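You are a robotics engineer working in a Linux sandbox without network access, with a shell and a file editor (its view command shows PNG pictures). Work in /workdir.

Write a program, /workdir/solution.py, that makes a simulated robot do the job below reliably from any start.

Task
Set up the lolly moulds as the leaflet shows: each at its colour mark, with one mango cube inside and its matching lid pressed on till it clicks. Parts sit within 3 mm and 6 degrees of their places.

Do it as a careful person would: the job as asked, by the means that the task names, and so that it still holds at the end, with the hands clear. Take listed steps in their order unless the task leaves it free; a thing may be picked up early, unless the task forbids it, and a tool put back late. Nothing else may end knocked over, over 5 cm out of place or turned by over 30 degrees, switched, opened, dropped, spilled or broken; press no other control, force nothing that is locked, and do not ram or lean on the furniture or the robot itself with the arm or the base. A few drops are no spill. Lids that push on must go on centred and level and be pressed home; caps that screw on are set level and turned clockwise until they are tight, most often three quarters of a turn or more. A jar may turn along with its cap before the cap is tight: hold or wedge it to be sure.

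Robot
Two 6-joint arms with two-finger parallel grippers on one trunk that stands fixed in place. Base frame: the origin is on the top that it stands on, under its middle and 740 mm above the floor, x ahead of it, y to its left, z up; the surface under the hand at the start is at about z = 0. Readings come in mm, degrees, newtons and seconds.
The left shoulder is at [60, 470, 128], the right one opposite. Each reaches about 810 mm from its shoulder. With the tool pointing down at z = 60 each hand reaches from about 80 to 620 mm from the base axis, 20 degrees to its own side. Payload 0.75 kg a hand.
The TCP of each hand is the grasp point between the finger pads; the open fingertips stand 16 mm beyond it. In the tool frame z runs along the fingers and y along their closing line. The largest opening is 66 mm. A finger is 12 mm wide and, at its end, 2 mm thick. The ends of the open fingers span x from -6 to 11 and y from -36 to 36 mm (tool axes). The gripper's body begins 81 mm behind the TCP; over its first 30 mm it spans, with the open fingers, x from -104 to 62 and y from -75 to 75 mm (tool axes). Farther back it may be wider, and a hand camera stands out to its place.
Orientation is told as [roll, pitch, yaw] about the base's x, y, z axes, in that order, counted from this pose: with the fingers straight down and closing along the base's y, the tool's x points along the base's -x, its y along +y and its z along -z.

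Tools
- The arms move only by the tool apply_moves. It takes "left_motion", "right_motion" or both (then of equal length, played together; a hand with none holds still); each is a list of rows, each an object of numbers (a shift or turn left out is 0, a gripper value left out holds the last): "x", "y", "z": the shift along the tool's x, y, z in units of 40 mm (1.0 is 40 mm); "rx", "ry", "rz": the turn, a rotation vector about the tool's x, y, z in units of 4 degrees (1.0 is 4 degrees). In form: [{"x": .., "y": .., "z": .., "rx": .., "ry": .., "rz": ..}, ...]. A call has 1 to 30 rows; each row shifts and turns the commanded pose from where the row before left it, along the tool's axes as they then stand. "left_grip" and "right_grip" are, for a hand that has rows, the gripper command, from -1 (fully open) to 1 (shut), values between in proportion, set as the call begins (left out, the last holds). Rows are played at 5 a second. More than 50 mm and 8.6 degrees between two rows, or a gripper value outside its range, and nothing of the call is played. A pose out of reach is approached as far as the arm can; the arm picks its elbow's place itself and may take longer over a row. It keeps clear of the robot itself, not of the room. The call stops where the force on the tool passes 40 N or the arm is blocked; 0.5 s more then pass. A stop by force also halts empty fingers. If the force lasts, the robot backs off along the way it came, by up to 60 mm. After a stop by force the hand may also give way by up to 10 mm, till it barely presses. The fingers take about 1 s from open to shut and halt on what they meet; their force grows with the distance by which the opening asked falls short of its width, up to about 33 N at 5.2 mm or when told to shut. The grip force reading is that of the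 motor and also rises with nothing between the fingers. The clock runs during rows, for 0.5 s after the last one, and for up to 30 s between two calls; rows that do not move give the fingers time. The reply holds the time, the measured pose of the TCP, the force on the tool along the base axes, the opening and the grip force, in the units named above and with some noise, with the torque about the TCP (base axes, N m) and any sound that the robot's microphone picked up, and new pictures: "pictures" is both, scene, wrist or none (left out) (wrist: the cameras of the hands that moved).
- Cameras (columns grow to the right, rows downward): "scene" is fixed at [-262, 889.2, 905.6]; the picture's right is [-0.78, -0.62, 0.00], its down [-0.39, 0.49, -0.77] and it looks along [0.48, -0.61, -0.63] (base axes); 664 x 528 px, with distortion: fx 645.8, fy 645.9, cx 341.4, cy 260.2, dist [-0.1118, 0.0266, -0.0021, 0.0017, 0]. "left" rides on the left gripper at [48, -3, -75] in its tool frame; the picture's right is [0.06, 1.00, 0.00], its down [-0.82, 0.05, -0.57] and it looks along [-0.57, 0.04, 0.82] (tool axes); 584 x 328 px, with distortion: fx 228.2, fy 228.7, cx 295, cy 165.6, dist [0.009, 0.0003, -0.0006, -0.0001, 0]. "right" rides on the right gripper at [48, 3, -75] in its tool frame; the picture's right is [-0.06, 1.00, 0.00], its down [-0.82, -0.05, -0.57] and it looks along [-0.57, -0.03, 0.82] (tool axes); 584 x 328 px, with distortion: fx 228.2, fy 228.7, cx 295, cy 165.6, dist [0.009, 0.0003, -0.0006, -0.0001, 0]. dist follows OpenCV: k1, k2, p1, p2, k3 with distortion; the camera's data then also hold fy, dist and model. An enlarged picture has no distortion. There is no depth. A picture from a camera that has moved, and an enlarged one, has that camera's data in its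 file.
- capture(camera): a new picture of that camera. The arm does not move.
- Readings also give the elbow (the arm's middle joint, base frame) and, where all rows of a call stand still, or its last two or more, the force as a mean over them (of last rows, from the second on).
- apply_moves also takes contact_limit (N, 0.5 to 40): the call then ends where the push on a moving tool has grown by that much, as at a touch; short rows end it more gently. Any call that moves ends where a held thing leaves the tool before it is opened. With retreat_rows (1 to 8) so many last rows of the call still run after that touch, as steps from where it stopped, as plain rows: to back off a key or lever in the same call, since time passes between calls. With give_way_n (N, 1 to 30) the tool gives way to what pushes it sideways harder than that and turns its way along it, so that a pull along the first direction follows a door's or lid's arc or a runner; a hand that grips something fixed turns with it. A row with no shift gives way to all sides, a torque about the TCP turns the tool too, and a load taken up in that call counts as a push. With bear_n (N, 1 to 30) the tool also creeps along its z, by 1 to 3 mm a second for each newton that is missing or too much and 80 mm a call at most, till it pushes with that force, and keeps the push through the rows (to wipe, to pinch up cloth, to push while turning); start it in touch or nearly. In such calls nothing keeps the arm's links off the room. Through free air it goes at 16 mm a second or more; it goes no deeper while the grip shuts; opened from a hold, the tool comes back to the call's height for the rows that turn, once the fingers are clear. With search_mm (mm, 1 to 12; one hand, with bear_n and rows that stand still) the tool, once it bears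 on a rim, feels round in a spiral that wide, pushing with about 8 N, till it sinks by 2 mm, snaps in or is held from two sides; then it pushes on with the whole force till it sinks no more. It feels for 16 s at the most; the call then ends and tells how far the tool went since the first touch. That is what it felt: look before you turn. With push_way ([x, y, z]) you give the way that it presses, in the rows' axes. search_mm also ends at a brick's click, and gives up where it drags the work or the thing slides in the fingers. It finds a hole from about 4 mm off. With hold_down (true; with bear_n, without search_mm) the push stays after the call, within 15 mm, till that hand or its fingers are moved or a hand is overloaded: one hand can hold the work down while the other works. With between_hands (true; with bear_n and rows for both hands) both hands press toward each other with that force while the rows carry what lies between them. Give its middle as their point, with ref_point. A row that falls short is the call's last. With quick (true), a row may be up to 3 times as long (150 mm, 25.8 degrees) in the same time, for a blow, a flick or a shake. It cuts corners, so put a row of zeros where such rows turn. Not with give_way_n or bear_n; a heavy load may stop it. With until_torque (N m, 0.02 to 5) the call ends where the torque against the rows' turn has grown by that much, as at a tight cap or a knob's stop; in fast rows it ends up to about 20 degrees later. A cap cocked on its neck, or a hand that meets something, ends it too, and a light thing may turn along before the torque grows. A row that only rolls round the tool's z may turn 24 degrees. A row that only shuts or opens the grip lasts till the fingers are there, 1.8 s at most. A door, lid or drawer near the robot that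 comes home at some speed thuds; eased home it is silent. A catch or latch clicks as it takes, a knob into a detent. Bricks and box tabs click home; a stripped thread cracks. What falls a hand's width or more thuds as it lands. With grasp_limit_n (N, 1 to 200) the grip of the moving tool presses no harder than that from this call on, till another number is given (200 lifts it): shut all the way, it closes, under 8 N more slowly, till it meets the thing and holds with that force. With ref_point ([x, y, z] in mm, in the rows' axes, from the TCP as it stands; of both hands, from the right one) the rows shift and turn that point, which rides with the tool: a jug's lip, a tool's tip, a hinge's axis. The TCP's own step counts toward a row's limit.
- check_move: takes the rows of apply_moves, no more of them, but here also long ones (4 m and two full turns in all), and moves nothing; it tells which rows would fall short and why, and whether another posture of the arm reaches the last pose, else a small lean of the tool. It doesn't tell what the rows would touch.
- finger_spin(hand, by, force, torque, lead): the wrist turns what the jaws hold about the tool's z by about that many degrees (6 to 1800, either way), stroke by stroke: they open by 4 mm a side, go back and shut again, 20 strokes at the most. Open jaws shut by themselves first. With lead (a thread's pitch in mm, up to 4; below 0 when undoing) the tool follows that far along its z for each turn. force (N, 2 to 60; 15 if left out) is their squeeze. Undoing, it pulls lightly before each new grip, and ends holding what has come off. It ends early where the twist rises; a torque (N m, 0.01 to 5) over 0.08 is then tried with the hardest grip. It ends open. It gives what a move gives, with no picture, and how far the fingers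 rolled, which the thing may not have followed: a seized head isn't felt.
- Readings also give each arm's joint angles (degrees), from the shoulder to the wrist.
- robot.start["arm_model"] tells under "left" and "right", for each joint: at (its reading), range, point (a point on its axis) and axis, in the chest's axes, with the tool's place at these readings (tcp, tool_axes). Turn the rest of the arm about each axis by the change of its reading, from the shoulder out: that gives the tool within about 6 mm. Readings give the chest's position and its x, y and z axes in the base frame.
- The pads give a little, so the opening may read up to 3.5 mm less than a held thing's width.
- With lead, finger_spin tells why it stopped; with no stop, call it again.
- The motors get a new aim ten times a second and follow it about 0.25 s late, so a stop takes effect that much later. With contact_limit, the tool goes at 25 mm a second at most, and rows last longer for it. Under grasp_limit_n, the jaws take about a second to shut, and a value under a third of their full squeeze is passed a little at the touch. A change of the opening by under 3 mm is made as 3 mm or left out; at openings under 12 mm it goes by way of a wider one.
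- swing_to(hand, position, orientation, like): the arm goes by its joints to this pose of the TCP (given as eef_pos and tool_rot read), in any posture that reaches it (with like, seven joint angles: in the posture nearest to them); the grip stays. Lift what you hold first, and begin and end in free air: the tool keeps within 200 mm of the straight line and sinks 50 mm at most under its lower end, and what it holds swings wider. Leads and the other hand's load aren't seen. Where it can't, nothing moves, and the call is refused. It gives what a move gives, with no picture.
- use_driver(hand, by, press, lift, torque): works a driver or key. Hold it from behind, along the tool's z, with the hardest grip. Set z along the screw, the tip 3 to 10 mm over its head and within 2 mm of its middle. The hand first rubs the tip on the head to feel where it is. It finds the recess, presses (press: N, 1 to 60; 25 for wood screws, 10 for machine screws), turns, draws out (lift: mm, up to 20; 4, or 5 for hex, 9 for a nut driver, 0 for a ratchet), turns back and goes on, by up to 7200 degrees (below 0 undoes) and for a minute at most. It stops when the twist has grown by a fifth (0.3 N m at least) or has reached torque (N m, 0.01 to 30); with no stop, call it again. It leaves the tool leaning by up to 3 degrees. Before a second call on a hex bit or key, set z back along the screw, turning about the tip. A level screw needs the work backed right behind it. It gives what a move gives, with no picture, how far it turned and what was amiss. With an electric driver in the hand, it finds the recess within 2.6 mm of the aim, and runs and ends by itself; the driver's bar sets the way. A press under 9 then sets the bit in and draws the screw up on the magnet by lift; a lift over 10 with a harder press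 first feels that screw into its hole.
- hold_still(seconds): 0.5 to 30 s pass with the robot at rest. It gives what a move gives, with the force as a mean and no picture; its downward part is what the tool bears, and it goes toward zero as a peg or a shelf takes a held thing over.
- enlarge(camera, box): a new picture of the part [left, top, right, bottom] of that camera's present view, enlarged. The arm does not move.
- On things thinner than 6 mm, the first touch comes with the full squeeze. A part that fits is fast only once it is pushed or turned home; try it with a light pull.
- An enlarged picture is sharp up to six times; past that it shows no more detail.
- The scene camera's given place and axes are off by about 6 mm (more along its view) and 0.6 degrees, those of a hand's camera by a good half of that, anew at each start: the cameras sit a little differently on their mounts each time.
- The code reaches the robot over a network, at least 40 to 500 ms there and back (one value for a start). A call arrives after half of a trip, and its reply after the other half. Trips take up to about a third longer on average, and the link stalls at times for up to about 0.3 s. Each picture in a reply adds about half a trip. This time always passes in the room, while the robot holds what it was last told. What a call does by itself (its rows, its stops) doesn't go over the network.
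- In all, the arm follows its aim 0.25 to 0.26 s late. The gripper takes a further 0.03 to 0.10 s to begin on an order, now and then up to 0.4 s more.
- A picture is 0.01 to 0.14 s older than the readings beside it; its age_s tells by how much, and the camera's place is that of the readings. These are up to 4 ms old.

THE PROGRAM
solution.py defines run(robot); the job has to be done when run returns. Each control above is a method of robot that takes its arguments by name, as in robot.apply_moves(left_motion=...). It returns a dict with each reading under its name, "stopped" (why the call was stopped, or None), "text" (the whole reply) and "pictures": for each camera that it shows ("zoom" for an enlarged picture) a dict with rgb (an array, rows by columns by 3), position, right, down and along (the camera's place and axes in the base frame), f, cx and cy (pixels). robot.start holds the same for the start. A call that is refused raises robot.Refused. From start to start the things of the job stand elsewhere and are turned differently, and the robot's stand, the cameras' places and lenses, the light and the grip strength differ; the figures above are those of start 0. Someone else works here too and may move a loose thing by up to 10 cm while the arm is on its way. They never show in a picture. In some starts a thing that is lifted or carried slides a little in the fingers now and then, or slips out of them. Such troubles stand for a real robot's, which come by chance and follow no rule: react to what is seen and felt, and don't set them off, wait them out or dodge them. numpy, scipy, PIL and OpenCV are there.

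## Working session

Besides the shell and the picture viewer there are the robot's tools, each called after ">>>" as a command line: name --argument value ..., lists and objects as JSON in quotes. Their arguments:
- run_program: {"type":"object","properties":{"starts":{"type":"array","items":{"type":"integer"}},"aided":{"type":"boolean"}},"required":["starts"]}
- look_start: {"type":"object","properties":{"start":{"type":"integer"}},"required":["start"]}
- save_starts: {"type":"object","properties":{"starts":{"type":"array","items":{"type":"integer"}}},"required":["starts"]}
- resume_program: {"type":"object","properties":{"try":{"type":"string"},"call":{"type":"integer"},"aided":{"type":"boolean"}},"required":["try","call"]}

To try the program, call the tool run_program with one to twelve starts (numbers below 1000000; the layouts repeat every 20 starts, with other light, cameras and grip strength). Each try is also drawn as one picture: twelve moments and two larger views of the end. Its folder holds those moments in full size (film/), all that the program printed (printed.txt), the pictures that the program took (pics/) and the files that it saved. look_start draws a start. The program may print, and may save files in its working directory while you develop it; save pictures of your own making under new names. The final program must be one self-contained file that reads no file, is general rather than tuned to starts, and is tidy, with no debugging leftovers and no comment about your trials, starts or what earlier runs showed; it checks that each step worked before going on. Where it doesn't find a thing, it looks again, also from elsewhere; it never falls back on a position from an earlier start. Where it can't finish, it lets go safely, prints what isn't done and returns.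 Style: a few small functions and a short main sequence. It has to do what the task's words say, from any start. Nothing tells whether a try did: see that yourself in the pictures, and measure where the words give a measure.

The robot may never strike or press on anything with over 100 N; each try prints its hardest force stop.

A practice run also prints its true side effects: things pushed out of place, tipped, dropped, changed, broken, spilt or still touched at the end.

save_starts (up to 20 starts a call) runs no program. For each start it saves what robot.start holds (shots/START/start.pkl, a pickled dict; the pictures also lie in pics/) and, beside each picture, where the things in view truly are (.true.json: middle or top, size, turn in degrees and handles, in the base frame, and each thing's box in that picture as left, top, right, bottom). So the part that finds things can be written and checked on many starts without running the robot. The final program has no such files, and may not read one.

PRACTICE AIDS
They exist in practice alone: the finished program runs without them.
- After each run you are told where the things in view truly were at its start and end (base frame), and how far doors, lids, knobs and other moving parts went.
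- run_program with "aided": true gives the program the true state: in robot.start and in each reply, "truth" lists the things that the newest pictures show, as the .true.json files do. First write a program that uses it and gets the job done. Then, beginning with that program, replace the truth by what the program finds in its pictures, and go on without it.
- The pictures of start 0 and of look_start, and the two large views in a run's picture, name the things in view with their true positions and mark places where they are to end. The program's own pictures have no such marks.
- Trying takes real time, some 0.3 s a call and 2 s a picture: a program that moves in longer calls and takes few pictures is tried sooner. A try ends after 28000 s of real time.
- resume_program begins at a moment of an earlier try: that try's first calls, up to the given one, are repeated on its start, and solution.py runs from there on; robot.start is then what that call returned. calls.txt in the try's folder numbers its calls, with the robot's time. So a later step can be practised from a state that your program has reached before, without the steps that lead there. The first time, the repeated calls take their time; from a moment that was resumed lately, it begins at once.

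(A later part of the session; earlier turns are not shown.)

View /tmp/z.png

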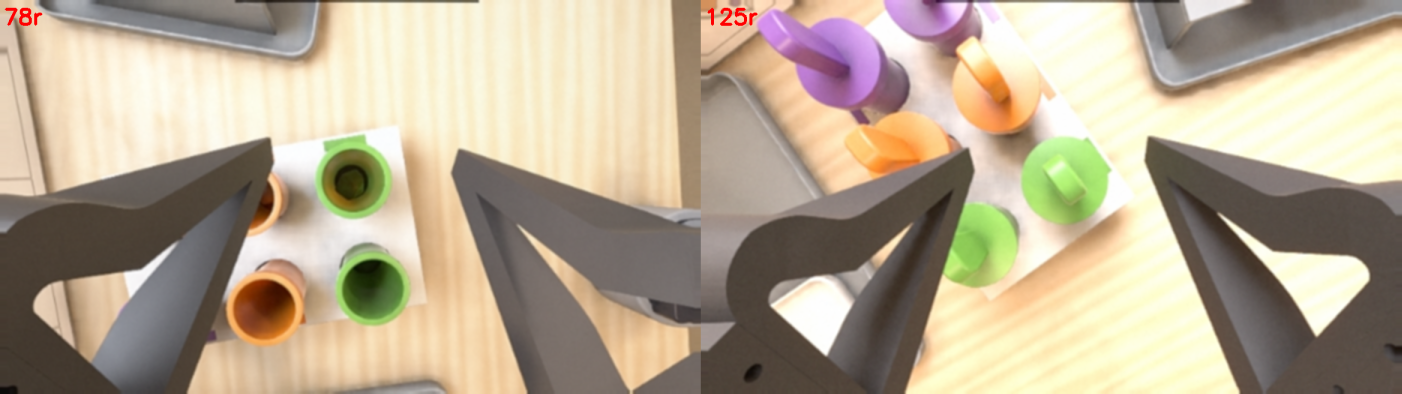

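```bash
cd /workdir && cat build.sh && wc -l src/* && cat src/a_geom.py src/b_things.py src/c_view.py
```

```text
#!/bin/bash
cd /workdir; cat src/[a-z]_*.py > solution.py
if [ "$1" != final ]; then cat dev/wrap.py $1 >> solution.py; fi
python3 -m py_compile solution.py && wc -l solution.py
   85 src/a_geom.py
   76 src/b_things.py
  184 src/c_view.py
  175 src/d_arm.py
   92 src/e_scene.py
   74 src/f_plan.py
  338 src/g_steps.py
 1024 total
"""Sets up the lolly moulds in the leaflet's order: moulds, then mango cubes, then lids.

Each arm first calibrates itself on the stand. All things are then located by fitting their outlines in the
hand cameras' pictures, and each is looked at before it is taken, while it is held and after it is put down.
Lengths are in mm and angles in degrees; a pose is a 4 x 4 matrix.
"""
from collections import Counter, namedtuple
from itertools import islice, product

import cv2
import numpy as np
from numpy.linalg import inv, norm
from scipy.ndimage import gaussian_filter
from scipy.optimize import least_squares
from scipy.spatial.transform import Rotation

COLOURS = ("green", "orange", "purple")
Hole = namedtuple("Hole", "x y colour yaw")
HOLES = [Hole(x, y, colour, 0) for x, colour in zip((-70, 0, 70), COLOURS) for y in (-35, 35)]


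# ---------------------------------------------------------------- geometry

def shift(x=0.0, y=0.0, z=0.0):
    pose = np.eye(4)
    pose[:3, 3] = x, y, z
    return pose


def turn(axis, angle):
    i, j = {"x": (1, 2), "y": (2, 0), "z": (0, 1)}[axis]
    pose, c, s = np.eye(4), np.cos(np.radians(angle)), np.sin(np.radians(angle))
    pose[i, i], pose[i, j], pose[j, i], pose[j, j] = c, -s, s, c
    return pose


def frame(rotation, position):
    pose = shift(*position)
    pose[:3, :3] = rotation
    return pose


def screw(step):
    """The pose given by a shift and a rotation vector."""
    return frame(Rotation.from_rotvec(step[3:], degrees=True).as_matrix(), step[:3])


def unscrew(pose):
    return np.r_[pose[:3, 3], Rotation.from_matrix(pose[:3, :3]).as_rotvec(degrees=True)]


def placed(pose, points):
    return np.asarray(points, float) @ pose[:3, :3].T + pose[:3, 3]


def heading(vector):
    return np.degrees(np.arctan2(vector[1], vector[0]))


def lean(pose):
    """The angle between the pose's z axis and the vertical."""
    return np.degrees(np.arccos(np.clip(pose[2, 2], -1, 1)))


def apart(a, b):
    return norm((a - b)[:3, 3])


def near(a, b, distance, angle):
    miss = unscrew(inv(a) @ b)
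    return norm(miss[:3]) < distance and norm(miss[3:]) < angle


def pointing(azimuth, tilt):
    """A tool that points down, its camera looking toward the azimuth, then tilted that way."""
    return turn("z", azimuth) @ turn("y", 180 - tilt)


def ring(radius, z, x=0, y=0):
    angles = np.radians(np.arange(0, 360, 9))
    return np.c_[x + radius * np.cos(angles), y + radius * np.sin(angles), np.full(len(angles), z)]


def box(xs, ys, zs):
    return np.array(list(product(xs, ys, zs)), float)


# ---------------------------------------------------------------- the things

# How each kind rests on the table, the turn after which it looks the same, its width in the grip and its height in the stand.
REST = {"stand": shift(), "mould": shift(z=3.5), "cube": shift(z=16), "lid": shift(z=49.5)}
SYMMETRY = {"mould": 15, "cube": 90, "lid": 180}
WIDTH = {"mould": 44, "cube": 18, "lid": 12}
SEAT = {"mould": 7, "cube": 20, "lid": 83}
RIM = 3.7  # how much higher a lid lies on the mould's rim than in its seat
# How a loose lid may lean on a mould.
ASKEW = [turn("z", way) @ shift(6, 0, 4) @ turn("y", 10) @ turn("z", -way) for way in range(0, 360, 45)]


class Thing:
    """A part of the set. Its origin is its foot; a lid's is under its flange and a cube's in its middle."""

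    def __init__(self, kind, colour, pose=None, hole=None, laid=False):
        self.kind, self.colour, self.pose = kind, colour, pose
        self.hole = hole  # where it is home
        self.laid = laid  # whether it is a lid that lies loose on a mould
        self.seen = None  # the view that last showed it

    def middle(self):
        return placed(self.pose, (0, 0, {"stand": 26, "mould": 41, "cube": 0, "lid": 10}[self.kind]))

    def resting(self):
        """The nearest pose in which it rests."""
        return self.pose if self.laid else shift(*self.pose[:2, 3]) @ turn("z", heading(self.pose[:, 0])) @ REST[self.kind]

    def parts(self, eye):
        """Convex pieces with their look, in the order in which they cover each other for this eye."""
        c = self.colour
        if self.kind == "stand":
            plate = box(range(-112, 113, 28), range(-70, 71, 35), [52])
            parts = [(np.r_[plate, plate - (0, 0, 52)], None), (plate, "white")]
            for x, y, mark, _ in HOLES:
                parts += [(ring(21.4, 52, x, y), "dark"), (box((x - 16, x + 16), np.sign(y) * np.r_[60, 68], [52]), mark)]
            return parts
        if self.kind == "mould":
            foot = ring(20.4, 45) if self.hole else ring(18.5, 0)
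            parts = [(np.r_[foot, ring(21.6, 76)], c), (np.r_[ring(23.6, 76), ring(23.6, 82)], c)]
            return parts + [(ring(19.7, 82), "dark")] * bool(eye[2] > 92)
        if self.kind == "lid":
            profile = [(8.8, 9.5), (12.2, 36), (11, 44), (5.5, 47.5)]
            handle = np.concatenate([box((-x, x), (-5.6, 5.6), [z]) for x, z in profile])
            parts = [(np.r_[ring(27, 0), ring(27, 9.5)], c), (handle, c)]
            return parts if eye[2] > 0 else parts[::-1]
        return [] if self.hole else [(box((-8.2, 8.2), (-8.2, 8.2), (-8, 8)), c)]

    def distance(self, points):
        """Roughly how far the points are from the thing."""
        x, y, z = np.abs((points - self.middle()) @ self.pose[:3, :3]).T
        if self.kind == "stand":
            return np.max([x - 112, y - 70, z - 26], 0)
        if self.kind == "mould":
            return np.maximum(np.hypot(x, y) - 24, z - 41)
        if self.kind == "lid":
            return np.minimum(np.maximum(np.hypot(x, y) - 27, z - 2), np.max([x - 13, y - 6, z - 38], 0))
        return np.max([x, y, z], 0) - 11


def finger(width, side, margin):
    """The corners of one finger in the tool frame."""
    sections = [(-1, 9, 2, 16 + margin), (-24, 26, 22, -42), (-20, 20, 22, -70)]
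    return np.concatenate([box((a - margin, b + margin), side * (width / 2 + np.r_[-margin, thick + margin]), [z])
                           for a, b, thick, z in sections])


def hand(width):
    """Points on the fingers, their rail and the cameras, in the tool frame."""
    fingers = np.r_[finger(width, -1, 0), finger(width, 1, 0)].reshape(2, 3, 4, 3)
    edges = np.linspace(fingers[:, 0], fingers[:, 1], 7).reshape(-1, 3)
    rail = box((-20, 20), range(-75, 76, 15), [-81])
    cameras = [box([x], (-22, 0, 22), [z]) for x, z in ((40, -80), (60, -70), (72, -90), (-50, -88), (-78, -90), (-104, -92), (-120, -116))]
    return np.concatenate([edges, rail, *cameras])


# ---------------------------------------------------------------- seeing

# Mixes of red, green and blue in which a piece is brighter than its surroundings.
CHANNELS = {"green": (-0.75, 1, -0.5), "purple": (0.3, -1.3, 1), "orange": (1, -1, -0.5), "mango": (0.6, 0.1, -1),
            "white": (0, 0, 1), "dark": (-0.33, -0.33, -0.33), "shade": (0.6, 0.6, 0.6)}
# How far a fit may shift and turn a thing, along and about three axes.
ANY_POSE = (20, 20, 20, 5, 5, 5)
ON_SURFACE = (20, 20, 1.0, 0.15, 0.15, 20)
ON_MOULD = (20, 20, 1.0, 3, 3, 20)


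def camera_pose(picture):
    axes = Rotation.from_matrix(np.c_[picture["right"], picture["down"], picture["along"]])
    return frame(axes.as_matrix(), picture["position"])


class View:
    """One picture of a hand camera."""

    def __init__(self, picture, camera, tool, width):
        self.camera, self.eye, self.size = camera, camera[:3, 3], np.array(picture["rgb"].shape[1::-1])
        self.lens = np.array([[picture["f"], 0, picture["cx"]], [0, picture["fy"], picture["cy"]], [0, 0, 1]])
        maps = cv2.initUndistortRectifyMap(self.lens, np.array(picture["dist"], float), None, self.lens, self.size, cv2.CV_32FC1)
        straight = cv2.remap(picture["rgb"].astype(np.float32), *maps, cv2.INTER_CUBIC, borderMode=cv2.BORDER_REPLICATE)
        self.image = cv2.GaussianBlur(straight, (0, 0), 0.7).clip(0)
        self.fingers = np.zeros(self.image.shape[:2], np.uint8)
        for side in (-1, 1):
            corners = self.pixels(placed(tool, finger(width, side, 1.5)))
            cv2.fillConvexPoly(self.fingers, cv2.convexHull(corners.round().astype(np.int32)), 1)
        r, g, b = np.moveaxis(self.image / (self.image.max(2, keepdims=True) + 8), 2, 0)
        glare = np.clip((self.image[..., 0] - 200) / 50, 0, 1)  # overexposed orange turns yellowish
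        tints = {"green": (g - np.maximum(r, b) - 0.04) / 0.1, "purple": (np.minimum(r, b) - g - 0.03) / 0.1,
                 "orange": np.minimum(r - g - 0.29 + 0.09 * glare, r - b - 0.42) / 0.12,
                 "mango": np.minimum((r + g) / 2 - b - 0.38, 0.52 - r + g) / 0.1 * (r > g - 0.05),
                 "white": (self.image[..., 2] / (np.median(self.image[self.fingers == 0, 2]) + 1) - 1.05) / 0.25}
        self.tint = {name: np.clip(tint, 0, 1) for name, tint in tints.items()}

    def pixels(self, points):
        local = (points - self.eye) @ self.camera[:3, :3]
        return local[..., :2] / np.maximum(local[..., 2:], 5) * self.lens.diagonal()[:2] + self.lens[:2, 2]

    def sample(self, image, pixels):
        pixels = pixels.astype(np.float32)
        return cv2.remap(image, pixels[..., 0], pixels[..., 1], cv2.INTER_LINEAR)

    def overlapping(self, thing, others):
        """Those of the others that may touch the thing in the picture."""
        rays = np.array([t.middle() - self.eye for t in (thing, *others)])
        ranges = norm(rays, axis=1)
        cones = np.arcsin(np.minimum([{"stand": 150, "cube": 25}.get(t.kind, 55) for t in (thing, *others)] / ranges, 1))
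        angles = np.arccos(np.clip(rays @ rays[0] / ranges / ranges[0], -1, 1))
        return [t for t, touches in zip(others, (angles < cones + cones[0])[1:]) if touches and t is not thing]

    def draw(self, things):
        """A picture of piece numbers, and for each number its thing, its look and its outline's corners."""
        numbers, pieces = np.zeros(self.fingers.shape, np.int32), [(None, None, None)]
        for thing in sorted(things, key=lambda t: (t.kind != "stand", -norm(t.middle() - self.eye))):
            for corners, look in thing.parts(placed(inv(thing.pose), self.eye)):
                corners = placed(thing.pose, corners)
                corners = corners[(corners - self.eye) @ self.camera[:3, 2] > 15]
                if len(corners) > 2:
                    pixels = self.pixels(corners).astype(np.float32)
                    hull = cv2.convexHull(pixels, returnPoints=False)[:, 0]
                    cv2.fillConvexPoly(numbers, (pixels[hull] * 16).round().astype(np.int32), len(pieces), shift=4)
                    pieces.append((thing, look, corners[np.r_[hull, hull[0]]]))
        numbers[self.fingers > 0] = len(pieces)
        return numbers, pieces + [(None, None, None)]

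    def outline(self, group, others):
        """Points on the visible edges of the group, with their outward normals and the channels that show them."""
        numbers, pieces = self.draw([*group, *(t for t in self.overlapping(group[0], others) if t not in group)])
        found = [(np.zeros((0, 3)), np.zeros((0, 2)), np.zeros(0, "U6"))]
        for number, (thing, look, corners) in enumerate(pieces):
            if thing not in group or look is None:
                continue
            sides = np.diff(self.pixels(corners), axis=0)
            lengths = np.r_[0, np.cumsum(norm(sides, axis=1))]
            spots = np.arange(1, lengths[-1], 2.5)
            nearness = 1 / ((corners - self.eye) @ self.camera[:3, 2])
            points = np.stack([np.interp(spots, lengths, c * nearness) / np.interp(spots, lengths, nearness) for c in corners.T], -1)
            normals = sides[np.searchsorted(lengths, spots) - 1, ::-1] * (1, -1)
            normals /= norm(normals, axis=1, keepdims=True)
            pixels = self.pixels(points)
            inside = ((pixels > 4) & (pixels < self.size - 5)).all(1)
            if thing.kind == "stand" and look not in COLOURS:
                # The plate's edges are sharp only where they hide its sides.
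                downward = ((self.pixels(points - (0, 0, 4)) - pixels) * normals).sum(1)
                inside &= downward * (1 if look == "white" else -1) < 0.7
            points, normals, pixels = points[inside], normals[inside], pixels[inside]
            inner, outer = (numbers[tuple((pixels + d * normals).round().astype(int).T[::-1])] for d in (-1.5, 2.5))
            alike = np.array([piece[1] == look for piece in pieces])[outer]
            own = np.array([piece[0] is thing and thing.kind == "lid" for piece in pieces])[outer]
            keep = (inner == number) & (outer < number) & (own | ~alike)
            found.append((points[keep], normals[keep], np.where(alike, "shade", look)[keep]))
        return map(np.concatenate, zip(*found))

    def edges(self, pixels, normals, looks, reach):
        """How far along each normal the picture has an edge, and how clear it is (0 to 1)."""
        steps = np.arange(-reach - 1, reach + 1.1, 0.5)
        mixes = np.array([CHANNELS[look] for look in looks])
        values = (self.sample(self.image, pixels[:, None] + steps[:, None] * normals[:, None]) * mixes[:, None]).sum(2)
        drop, steps, rows = values[:, :-2] - values[:, 2:], steps[1:-1], np.arange(len(pixels))
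        drop[looks == "shade"] = np.abs(drop[looks == "shade"])
        peak = (drop[:, 1:-1] >= drop[:, :-2]) & (drop[:, 1:-1] >= drop[:, 2:])
        best = np.argmax(drop[:, 1:-1] * peak * np.exp(-0.5 * (steps[1:-1] / reach) ** 2), 1)
        a, b, c = (drop[rows, best + i] for i in range(3))
        offsets = steps[best + 1] + 0.25 * np.clip((a - c) / np.minimum(a - 2 * b + c, -1e-3), -1, 1)
        return offsets, np.clip((b - 1.5) / 6, 0, 1) * peak[rows, best]

    def fit(self, group, others, freedom, reaches, axes=np.eye(4)):
        """Moves the group as one body onto its edges in the picture, seeking them within each reach in turn.

        Returns the share of its outline that lies on edges and the information matrix of its pose.
        """
        lead, axes = group[0], np.kron(np.eye(2), axes[:3, :3])
        prior, moved = axes @ np.diag(np.array(freedom, float) ** -2) @ axes.T, np.zeros(6)
        for reach in reaches:
            points, normals, looks = self.outline(group, others)
            if len(points) < 15:
                return 0.0, prior
            pixels, pivot = self.pixels(points), shift(*lead.middle())
            slack = np.maximum(1, (1.5 if lead.kind == "cube" else 0.6) * self.lens[0, 0] / ((points - self.eye) @ self.camera[:3, 2]))
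            reach = max(reach, 2 * np.median(slack))
            offsets, clear = self.edges(pixels, normals, looks, reach)
            slope = np.stack([((self.pixels(points + 0.1 * e) - pixels) * normals).sum(1) * 10 for e in np.eye(3)], 1)
            slope, step = np.c_[slope, np.radians(np.cross(points - pivot[:3, 3], slope))], np.zeros(6)
            for scale in reach / np.arange(2, 14, 2):
                weighted = slope.T * clear / (1 + ((offsets - slope @ step) / np.maximum(scale, 0.4 * slack)) ** 2) / slack ** 2
                information = weighted @ slope + prior
                step = np.linalg.solve(information, weighted @ offsets - prior @ moved)
            moved += step
            for thing in group:
                thing.pose = pivot @ screw(step) @ inv(pivot) @ thing.pose
        on_edge = (np.abs(offsets - slope @ step) < slack) & (clear > 0.25)
        return on_edge.mean(), information

    def filled(self, thing, others):
        """The share of the thing's coloured pieces that shows their colour, and how much of them is in view."""
        numbers, pieces = self.draw([thing, *self.overlapping(thing, others)])
        own = [(n, look, corners) for n, (owner, look, corners) in enumerate(pieces) if owner is thing and look in self.tint]
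        if not own:
            return 0.0, 0.0
        tints = np.concatenate([self.tint[look][numbers == n] for n, look, _ in own])
        whole = cv2.contourArea(cv2.convexHull(self.pixels(np.concatenate([c for _, _, c in own])).astype(np.float32)))
        inside = sum((numbers == n).sum() for n, piece in enumerate(pieces) if piece[0] is thing)
        return tints.sum() / max(len(tints), 1), inside / max(whole, 1)

    def contents(self, mould):
        """A measure that a cube in the mould raises: it makes a pattern on the bottom and tints the glossy wall."""
        wall, bottom = (self.sample(self.image, self.pixels(placed(mould.pose, rings))) + 1 for rings in
                        ([ring(17, z) for z in (20, 27, 34, 41)], [ring(radius, 21) for radius in (4, 6, 8, 10)]))
        wall, bottom = np.median(wall, (0, 1)), bottom.sum(2)
        pattern = norm(np.fft.rfft(bottom / bottom.mean())[:, 2:6], axis=1).mean() / 20
        return pattern - 2 * norm(wall / wall.sum() - (0.6, 0.37, 0.03))

    def guesses(self, thing, others, count):
        """The poses at which the thing, resting as it does, would best cover free pixels of its colours."""
        numbers, pieces = self.draw(others)
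        free = np.array([owner is None or owner.kind == "stand" for owner, _, _ in pieces[:-1]] + [False])[numbers]
        pieces = [(p[::max(1, len(p) // 11)], look) for p, look in thing.parts((0, 0, 0)) if look in self.tint]
        maps = {look: cv2.GaussianBlur(self.tint[look] * free, (0, 0), 1.5) for _, look in pieces}
        steps = np.arange(-400, 401, 5.0)
        spots = box(self.eye[0] + steps, self.eye[1] + steps, [0])
        pixels = self.pixels(spots + (0, 0, {"cube": 17, "lid": 55}.get(thing.kind, 45)))
        likely = ((pixels > 0) & (pixels < self.size)).all(1) & (norm(spots - self.eye, axis=1) < 560)
        likely &= self.sample(maps[thing.colour], pixels[None])[0] > 0.15
        spots = spots[likely]
        if len(spots) == 0:
            return []
        yaws = range(0, 360, 5) if thing.kind == "stand" else range(0, SYMMETRY[thing.kind], 30)
        rests = [turn("z", yaw) @ REST[thing.kind] for yaw in yaws]
        scores = np.zeros((len(rests), len(spots)))
        for (i, rest), (corners, look) in product(enumerate(rests), pieces):
            for scale, weight in ((0.7, 1.0), (2.0, -0.5)):
                points = placed(rest, corners.mean(0) + scale * (corners - corners.mean(0)))
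                scores[i] += weight * self.sample(maps[look], self.pixels(spots[:, None] + points)).mean(1) / len(pieces)
        poses = []
        while len(poses) < count and scores.max() > 0.2:
            i, k = np.unravel_index(scores.argmax(), scores.shape)
            poses.append(shift(*spots[k]) @ rests[i])
            scores[:, norm(spots - spots[k], axis=1) < 18] = 0
        return poses
```

```bash
cd /workdir && cat src/d_arm.py src/e_scene.py
```

```text
# ---------------------------------------------------------------- the arms

class Arm:
    """One arm. Its poses are true ones: the readings, corrected by the calibrated errors."""

    # Expected errors: six joint offsets, the sag of three joints, the camera's shift and turn on its mount.
    SPREAD = np.r_[[2.0] * 6, [0.3] * 3, [3.5] * 3, [0.35] * 3]
    # How far friction lets each joint trail its command, and the torque (N m) that bends it by one degree.
    PLAY = np.array([0.1, 0.55, 0.3, 0, 0, 0])
    STIFFNESS = np.array([1.5, 5.3, 4.5, 1.3, 1.6, 1.0])

    def __init__(self, robot, name):
        self.robot, self.name = robot, name
        model = robot.start["arm_model"][name]
        joints = np.array([model["point"][i] for i in (1, 3, 5)] + [model["tcp"]])
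        self.shoulder = joints[0] + robot.start["chest position"]
        self.links = norm(np.diff(joints, axis=0), axis=1)
        self.errors, self.ways = np.zeros(len(self.SPREAD)), np.zeros(6)
        self.held, self.in_hand, self.clicked = None, None, False
        self.note(robot.start)
        self.mount = inv(self.reading) @ camera_pose(robot.start["pictures"][name])

    def note(self, reply):
        """Takes in a reply: where the hand is, whether it still holds its thing and whether that has clicked."""
        self.reply, self.clicked = reply, self.clicked or "snap" in reply["text"]
        rotation = Rotation.from_euler("xyz", self.read("tool_rot"), degrees=True).as_matrix()
        self.reading = frame(rotation, self.read("eef_pos")) @ pointing(0, 0)
        if self.held and self.read("width") < WIDTH[self.held.kind] - 6:
            self.held = None
        elif self.held:
            self.held.pose = self.pose() @ self.in_hand

    def read(self, key):
        return self.reply[f"{self.name}_{key}"]

    def forward(self, q):
        pose = shift(*self.shoulder) @ turn("z", q[0]) @ turn("y", q[1]) @ shift(z=self.links[0]) @ turn("y", q[2])
        return pose @ shift(z=self.links[1]) @ turn("z", q[3]) @ turn("y", q[4]) @ turn("z", q[5]) @ shift(z=self.links[2])

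    def wrist(self, pose):
        return pose[:3, 3] - self.links[2] * pose[:3, 2] - self.shoulder

    def joints(self, pose):
        wrist, (upper, fore, _) = self.wrist(pose), self.links
        bend = np.arccos(np.clip((wrist @ wrist - upper ** 2 - fore ** 2) / (2 * upper * fore), -1, 1))
        slope = heading((wrist[2], norm(wrist[:2]))) - heading((upper + fore * np.cos(bend), fore * np.sin(bend)))
        m = (turn("z", heading(wrist)) @ turn("y", slope + np.degrees(bend))).T @ pose
        return np.array([heading(wrist), slope, np.degrees(bend), heading(m[:, 2]), lean(m), heading((-m[2, 0], m[2, 1]))])

    def bent(self, pose, change):
        q = self.joints(pose)
        return self.forward(q + change) @ inv(self.forward(q)) @ pose

    def corrected(self, pose, errors):
        upper, fore, last = np.sin(np.radians(np.cumsum(self.joints(pose)[[1, 2, 4]])))
        sag = np.array([0, errors[6] * (upper + 0.6 * fore), errors[7] * fore, 0, errors[8] * last, 0])
        return self.bent(pose, errors[:6] + sag)

    def pose(self):
        return self.corrected(self.reading, self.errors)

    def camera(self, reading, errors):
        return self.corrected(reading, errors) @ self.mount @ screw(errors[9:])

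    def above(self, pose):
        return (self.pose() - pose)[2, 3]

    def settle(self):
        self.note(self.robot.hold_still(seconds=0.5))

    def look(self):
        self.settle()
        picture = self.robot.capture(camera=self.name)["pictures"][self.name]
        self.reading = camera_pose(picture) @ inv(self.mount)
        return View(picture, self.camera(self.reading, self.errors), self.pose(), self.read("width"))

    def play(self, rows, grip=None, **options):
        if grip is not None:
            options[f"{self.name}_grip"] = float(np.clip(1 - grip / 33, -1, 1))
        try:
            self.note(self.robot.apply_moves(**{f"{self.name}_motion": rows}, **options))
        except self.robot.Refused:
            return False
        return not self.reply["stopped"]

    def move(self, *poses, step=30, **options):
        """Goes straight from pose to pose, taking up the play of each joint that turns back; false if it was stopped."""
        now, last, ways, rows = self.reading, self.pose(), self.ways, []
        for pose in poses:
            change, last = self.joints(pose) - self.joints(last), pose
            self.ways = np.where(np.abs(change) > 0.1, np.sign(change), self.ways)
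            goal = self.corrected(pose, -self.errors)
            goal = self.bent(goal @ inv(self.corrected(goal, self.errors)) @ pose, (self.ways - ways) * self.PLAY)
            way, spin = goal[:3, 3] - now[:3, 3], unscrew(inv(now) @ goal)[3:]
            count = int(max(norm(way) / step, norm(spin) / 7)) + 1
            for _ in range(count):
                row = np.r_[way @ now[:3, :3], spin] / count
                rows.append(dict(zip(("x", "y", "z", "rx", "ry", "rz"), (row / ((40,) * 3 + (4,) * 3)).tolist())))
                now = now @ screw(row)
        return all(self.play(rows[i:i + 30], **options) for i in range(0, len(rows), 30))

    def creep(self, tool, way, distances, **options):
        """Nears the pose along the way, each move making up for the error of the last; false if it meets something."""
        return all(self.move(shift(*(-distance * way)) @ tool, **options) and (tool - self.pose())[:3, 3] @ way < distance + 9
                   for distance in distances)

    def advance(self, tool, distances, opening):
        return self.creep(tool, tool[:3, 2], distances, step=12, grip=opening)

    def lower(self, tool, *heights):
        return self.creep(tool, np.array([0, 0, -1]), heights, step=7)

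    def offset(self, tool):
        """How far the held thing is from where it would be with the tool at this pose."""
        return ((self.pose() - tool) @ self.in_hand)[:3, 3]

    def centre(self, tool):
        """Swings the wrist, whose joints have the least play, until the held thing is straight over its goal."""
        for _ in range(3):
            pose, miss = self.pose(), self.offset(tool)[:2]
            if norm(miss) < 0.6:
                break
            pivot = self.wrist(pose) + self.shoulder
            x, y = np.degrees(miss / (placed(pose, self.in_hand[:3, 3]) - pivot)[2])
            self.move(shift(*pivot) @ turn("x", y) @ turn("y", -x) @ shift(*-pivot) @ pose)

    def touch(self, tool):
        """Sinks in small steps until the held thing bears lightly on something."""
        for _ in range(8):
            if self.clicked or self.read("ft_force")[2] > 8.5:
                break
            self.move(shift(z=self.above(tool) - 2.2) @ tool, step=3)

    def push(self, force):
        """Aims past the pose by as much as the joints bend when the held thing presses straight down with the force."""
        pose = self.pose()
        levers = np.degrees([((self.bent(pose, joint) - pose) @ self.in_hand)[2, 3] for joint in np.eye(6)]) / 1000
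        return self.move(self.bent(pose, (self.read("ft_force")[2] - force) * levers / self.STIFFNESS), step=5)

    def lift(self, height):
        return self.move(self.within_reach(shift(z=height) @ self.pose()), step=12)

    def within_reach(self, pose, limit=596):
        """The pose, drawn in level toward the shoulder as far as the arm needs."""
        wrist = self.wrist(pose)
        excess = max(0, 1 - np.sqrt(max(limit ** 2 - wrist[2] ** 2, 0)) / norm(wrist[:2]))
        return shift(*(-excess * wrist[:2])) @ pose

    def raised(self, pose):
        """The pose, lifted until the hand and what it holds pass over everything on the table."""
        points = hand(self.read("width"))
        if self.held:
            points = np.r_[points, placed(self.in_hand, [(0, 0, -40 * (self.held.kind == "lid") - 10)])]
        return self.within_reach(shift(z=max(0, 145 - placed(pose, points)[:, 2].min())) @ pose)

    def route(self, goal):
        """Poses that lead over the things to the goal. The tool turns as the joints would, so none runs into its limit."""
        start = self.pose()
        if near(start, goal, 25, 20):
            return [goal]
        up, over = self.raised(start), self.raised(goal)
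        a, b = self.joints(up), self.joints(over)
        count = int(max(apart(up, over) / 30, norm(b - a) / 8)) + 1
        return [up, *(self.raised(frame(self.forward(a + f * (b - a))[:3, :3], (up + f * (over - up))[:3, 3]))
                      for f in np.arange(1, count + 1) / count), goal]

    def travel(self, goal, **options):
        """Goes to the goal, a second time if the joints' friction has stopped it, unless it has lost its thing."""
        held = self.held
        return any(self.move(*self.route(goal), **options) for _ in range(2) if self.held is held)

    def park(self):
        rest = shift(330, self.shoulder[1] * 1.1, 230) @ pointing(0, 0)
        return near(self.pose(), rest, 40, 20) or self.travel(rest)


# ---------------------------------------------------------------- what is on the table

# Each kind and colour of part, and how many there are of it.
PARTS = {**{(kind, colour): 2 for kind in ("mould", "lid") for colour in COLOURS}, ("cube", "mango"): 6}


class Scene:
    """What is known of the things on the table."""

    def __init__(self, stand):
        self.stand, self.things = stand, [stand]
        self.empty = {}  # for each hole, what View.contents gives while its mould is empty
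        self.last_spot = {}  # for each kind, where one was last given up

    def missing(self, *kinds):
        """The kinds and colours, of those given, of which not all things are known."""
        known = Counter((t.kind, t.colour) for t in self.things)
        return [part for part, count in PARTS.items() if part[0] in kinds and known[part] < count]

    def seat(self, hole, kind):
        return self.stand.pose @ shift(hole.x, hole.y, SEAT[kind]) @ turn("z", hole.yaw)

    def open_holes(self, kind):
        return [hole for hole in HOLES if not any(t.kind == kind and t.hole == hole for t in self.things)]

    def at(self, hole):
        return [t for t in self.things if norm((t.pose - self.seat(hole, "mould"))[:2, 3]) < 25]

    def suitable(self, kind, hole):
        """The loose things that may go to the hole. If one lies on it already, no other will do."""
        loose = [t for t in self.things if t.kind == kind and not t.hole]
        return [t for t in [t for t in self.at(hole) if t in loose] or loose if t.colour in (hole.colour, "mango")]

    def forget(self, thing):
        self.things.remove(thing)
        self.last_spot[thing.kind] = thing.middle()[:2]

    def locate(self, view, thing, guess=None):
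        """Fits the thing to the picture, from its pose or the guess. If it isn't there, it stays and false is returned."""
        group = [thing] + [t for t in self.things if t.hole and thing is self.stand]
        before, reset = [t.pose for t in group], (thing.resting() if guess is None else guess) @ inv(thing.pose)
        for t in group:
            t.pose = reset @ t.pose
        freedom = ON_MOULD if thing.laid else ON_SURFACE
        view.fit(group, self.things, freedom, (10, 8, 6, 4, 3))
        if thing.kind in ("lid", "cube"):
            trials = [Thing(thing.kind, thing.colour, shift(*thing.middle()) @ turn("z", yaw) @ shift(*-thing.middle()) @ thing.pose)
                      for yaw in range(0, SYMMETRY[thing.kind], 15)]
            others = [t for t in self.things if t is not thing]
            thing.pose = max(trials, key=lambda t: view.fit([t], others, (1, 1, 0.1, 0.1, 0.1, 8), (3, 0))[0]).pose
        score, colour = view.fit(group, self.things, freedom, (3, 0, 0))[0], view.filled(thing, self.things)[0]
        if thing is self.stand:
            needed = 0.6 - 0.01 * len(group)  # the things in it each sit a little off
        else:  # the paler a thing looks, the better its outline has to fit; small shapes also fit by chance
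            needed = max(0.6, 1.28 - colour if thing.kind == "cube" and not thing.seen else 0.8 - 0.3 * colour)
        if score > needed:
            thing.seen = view
            return True
        for t, pose in zip(group, before):
            t.pose = pose
        return False

    def follow_stand(self, view):
        """Locates the stand with all that is in it, also if it has been moved."""
        stand = self.stand
        return self.locate(view, stand) or any(near(guess, stand.pose, 130, 60) and self.locate(view, stand, guess)
                                               for guess in view.guesses(stand, [], 6))

    def discover(self, view):
        def free(thing):
            return all(t.distance(thing.middle()[None])[0] > 5 for t in self.things)

        for kind, colour in self.missing("mould", "lid", "cube"):
            for pose in view.guesses(Thing(kind, colour), self.things, 8):
                thing = Thing(kind, colour, pose)
                if free(thing) and self.locate(view, thing) and free(thing) and view.filled(thing, self.things)[1] > 0.5:
                    self.things.append(thing)

    def update(self, view):
        """Checks the loose things that the picture should show, and takes in those that it shows anew."""
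        doubted = []
        for thing in [t for t in self.things if t.kind != "stand" and not t.hole]:
            colour, visible = view.filled(thing, self.things)
            if visible > 0.55 and (colour < 0.4 or norm(thing.middle() - view.eye) < 220) and not self.locate(view, thing):
                doubted.append(thing)
        for thing in doubted:
            self.forget(thing)
        self.discover(view)
        self.things += [t for t in doubted if view.filled(t, self.things)[0] > 0.4
                        and all(norm(t.middle() - other.middle()) > 35 for other in self.things)]
```

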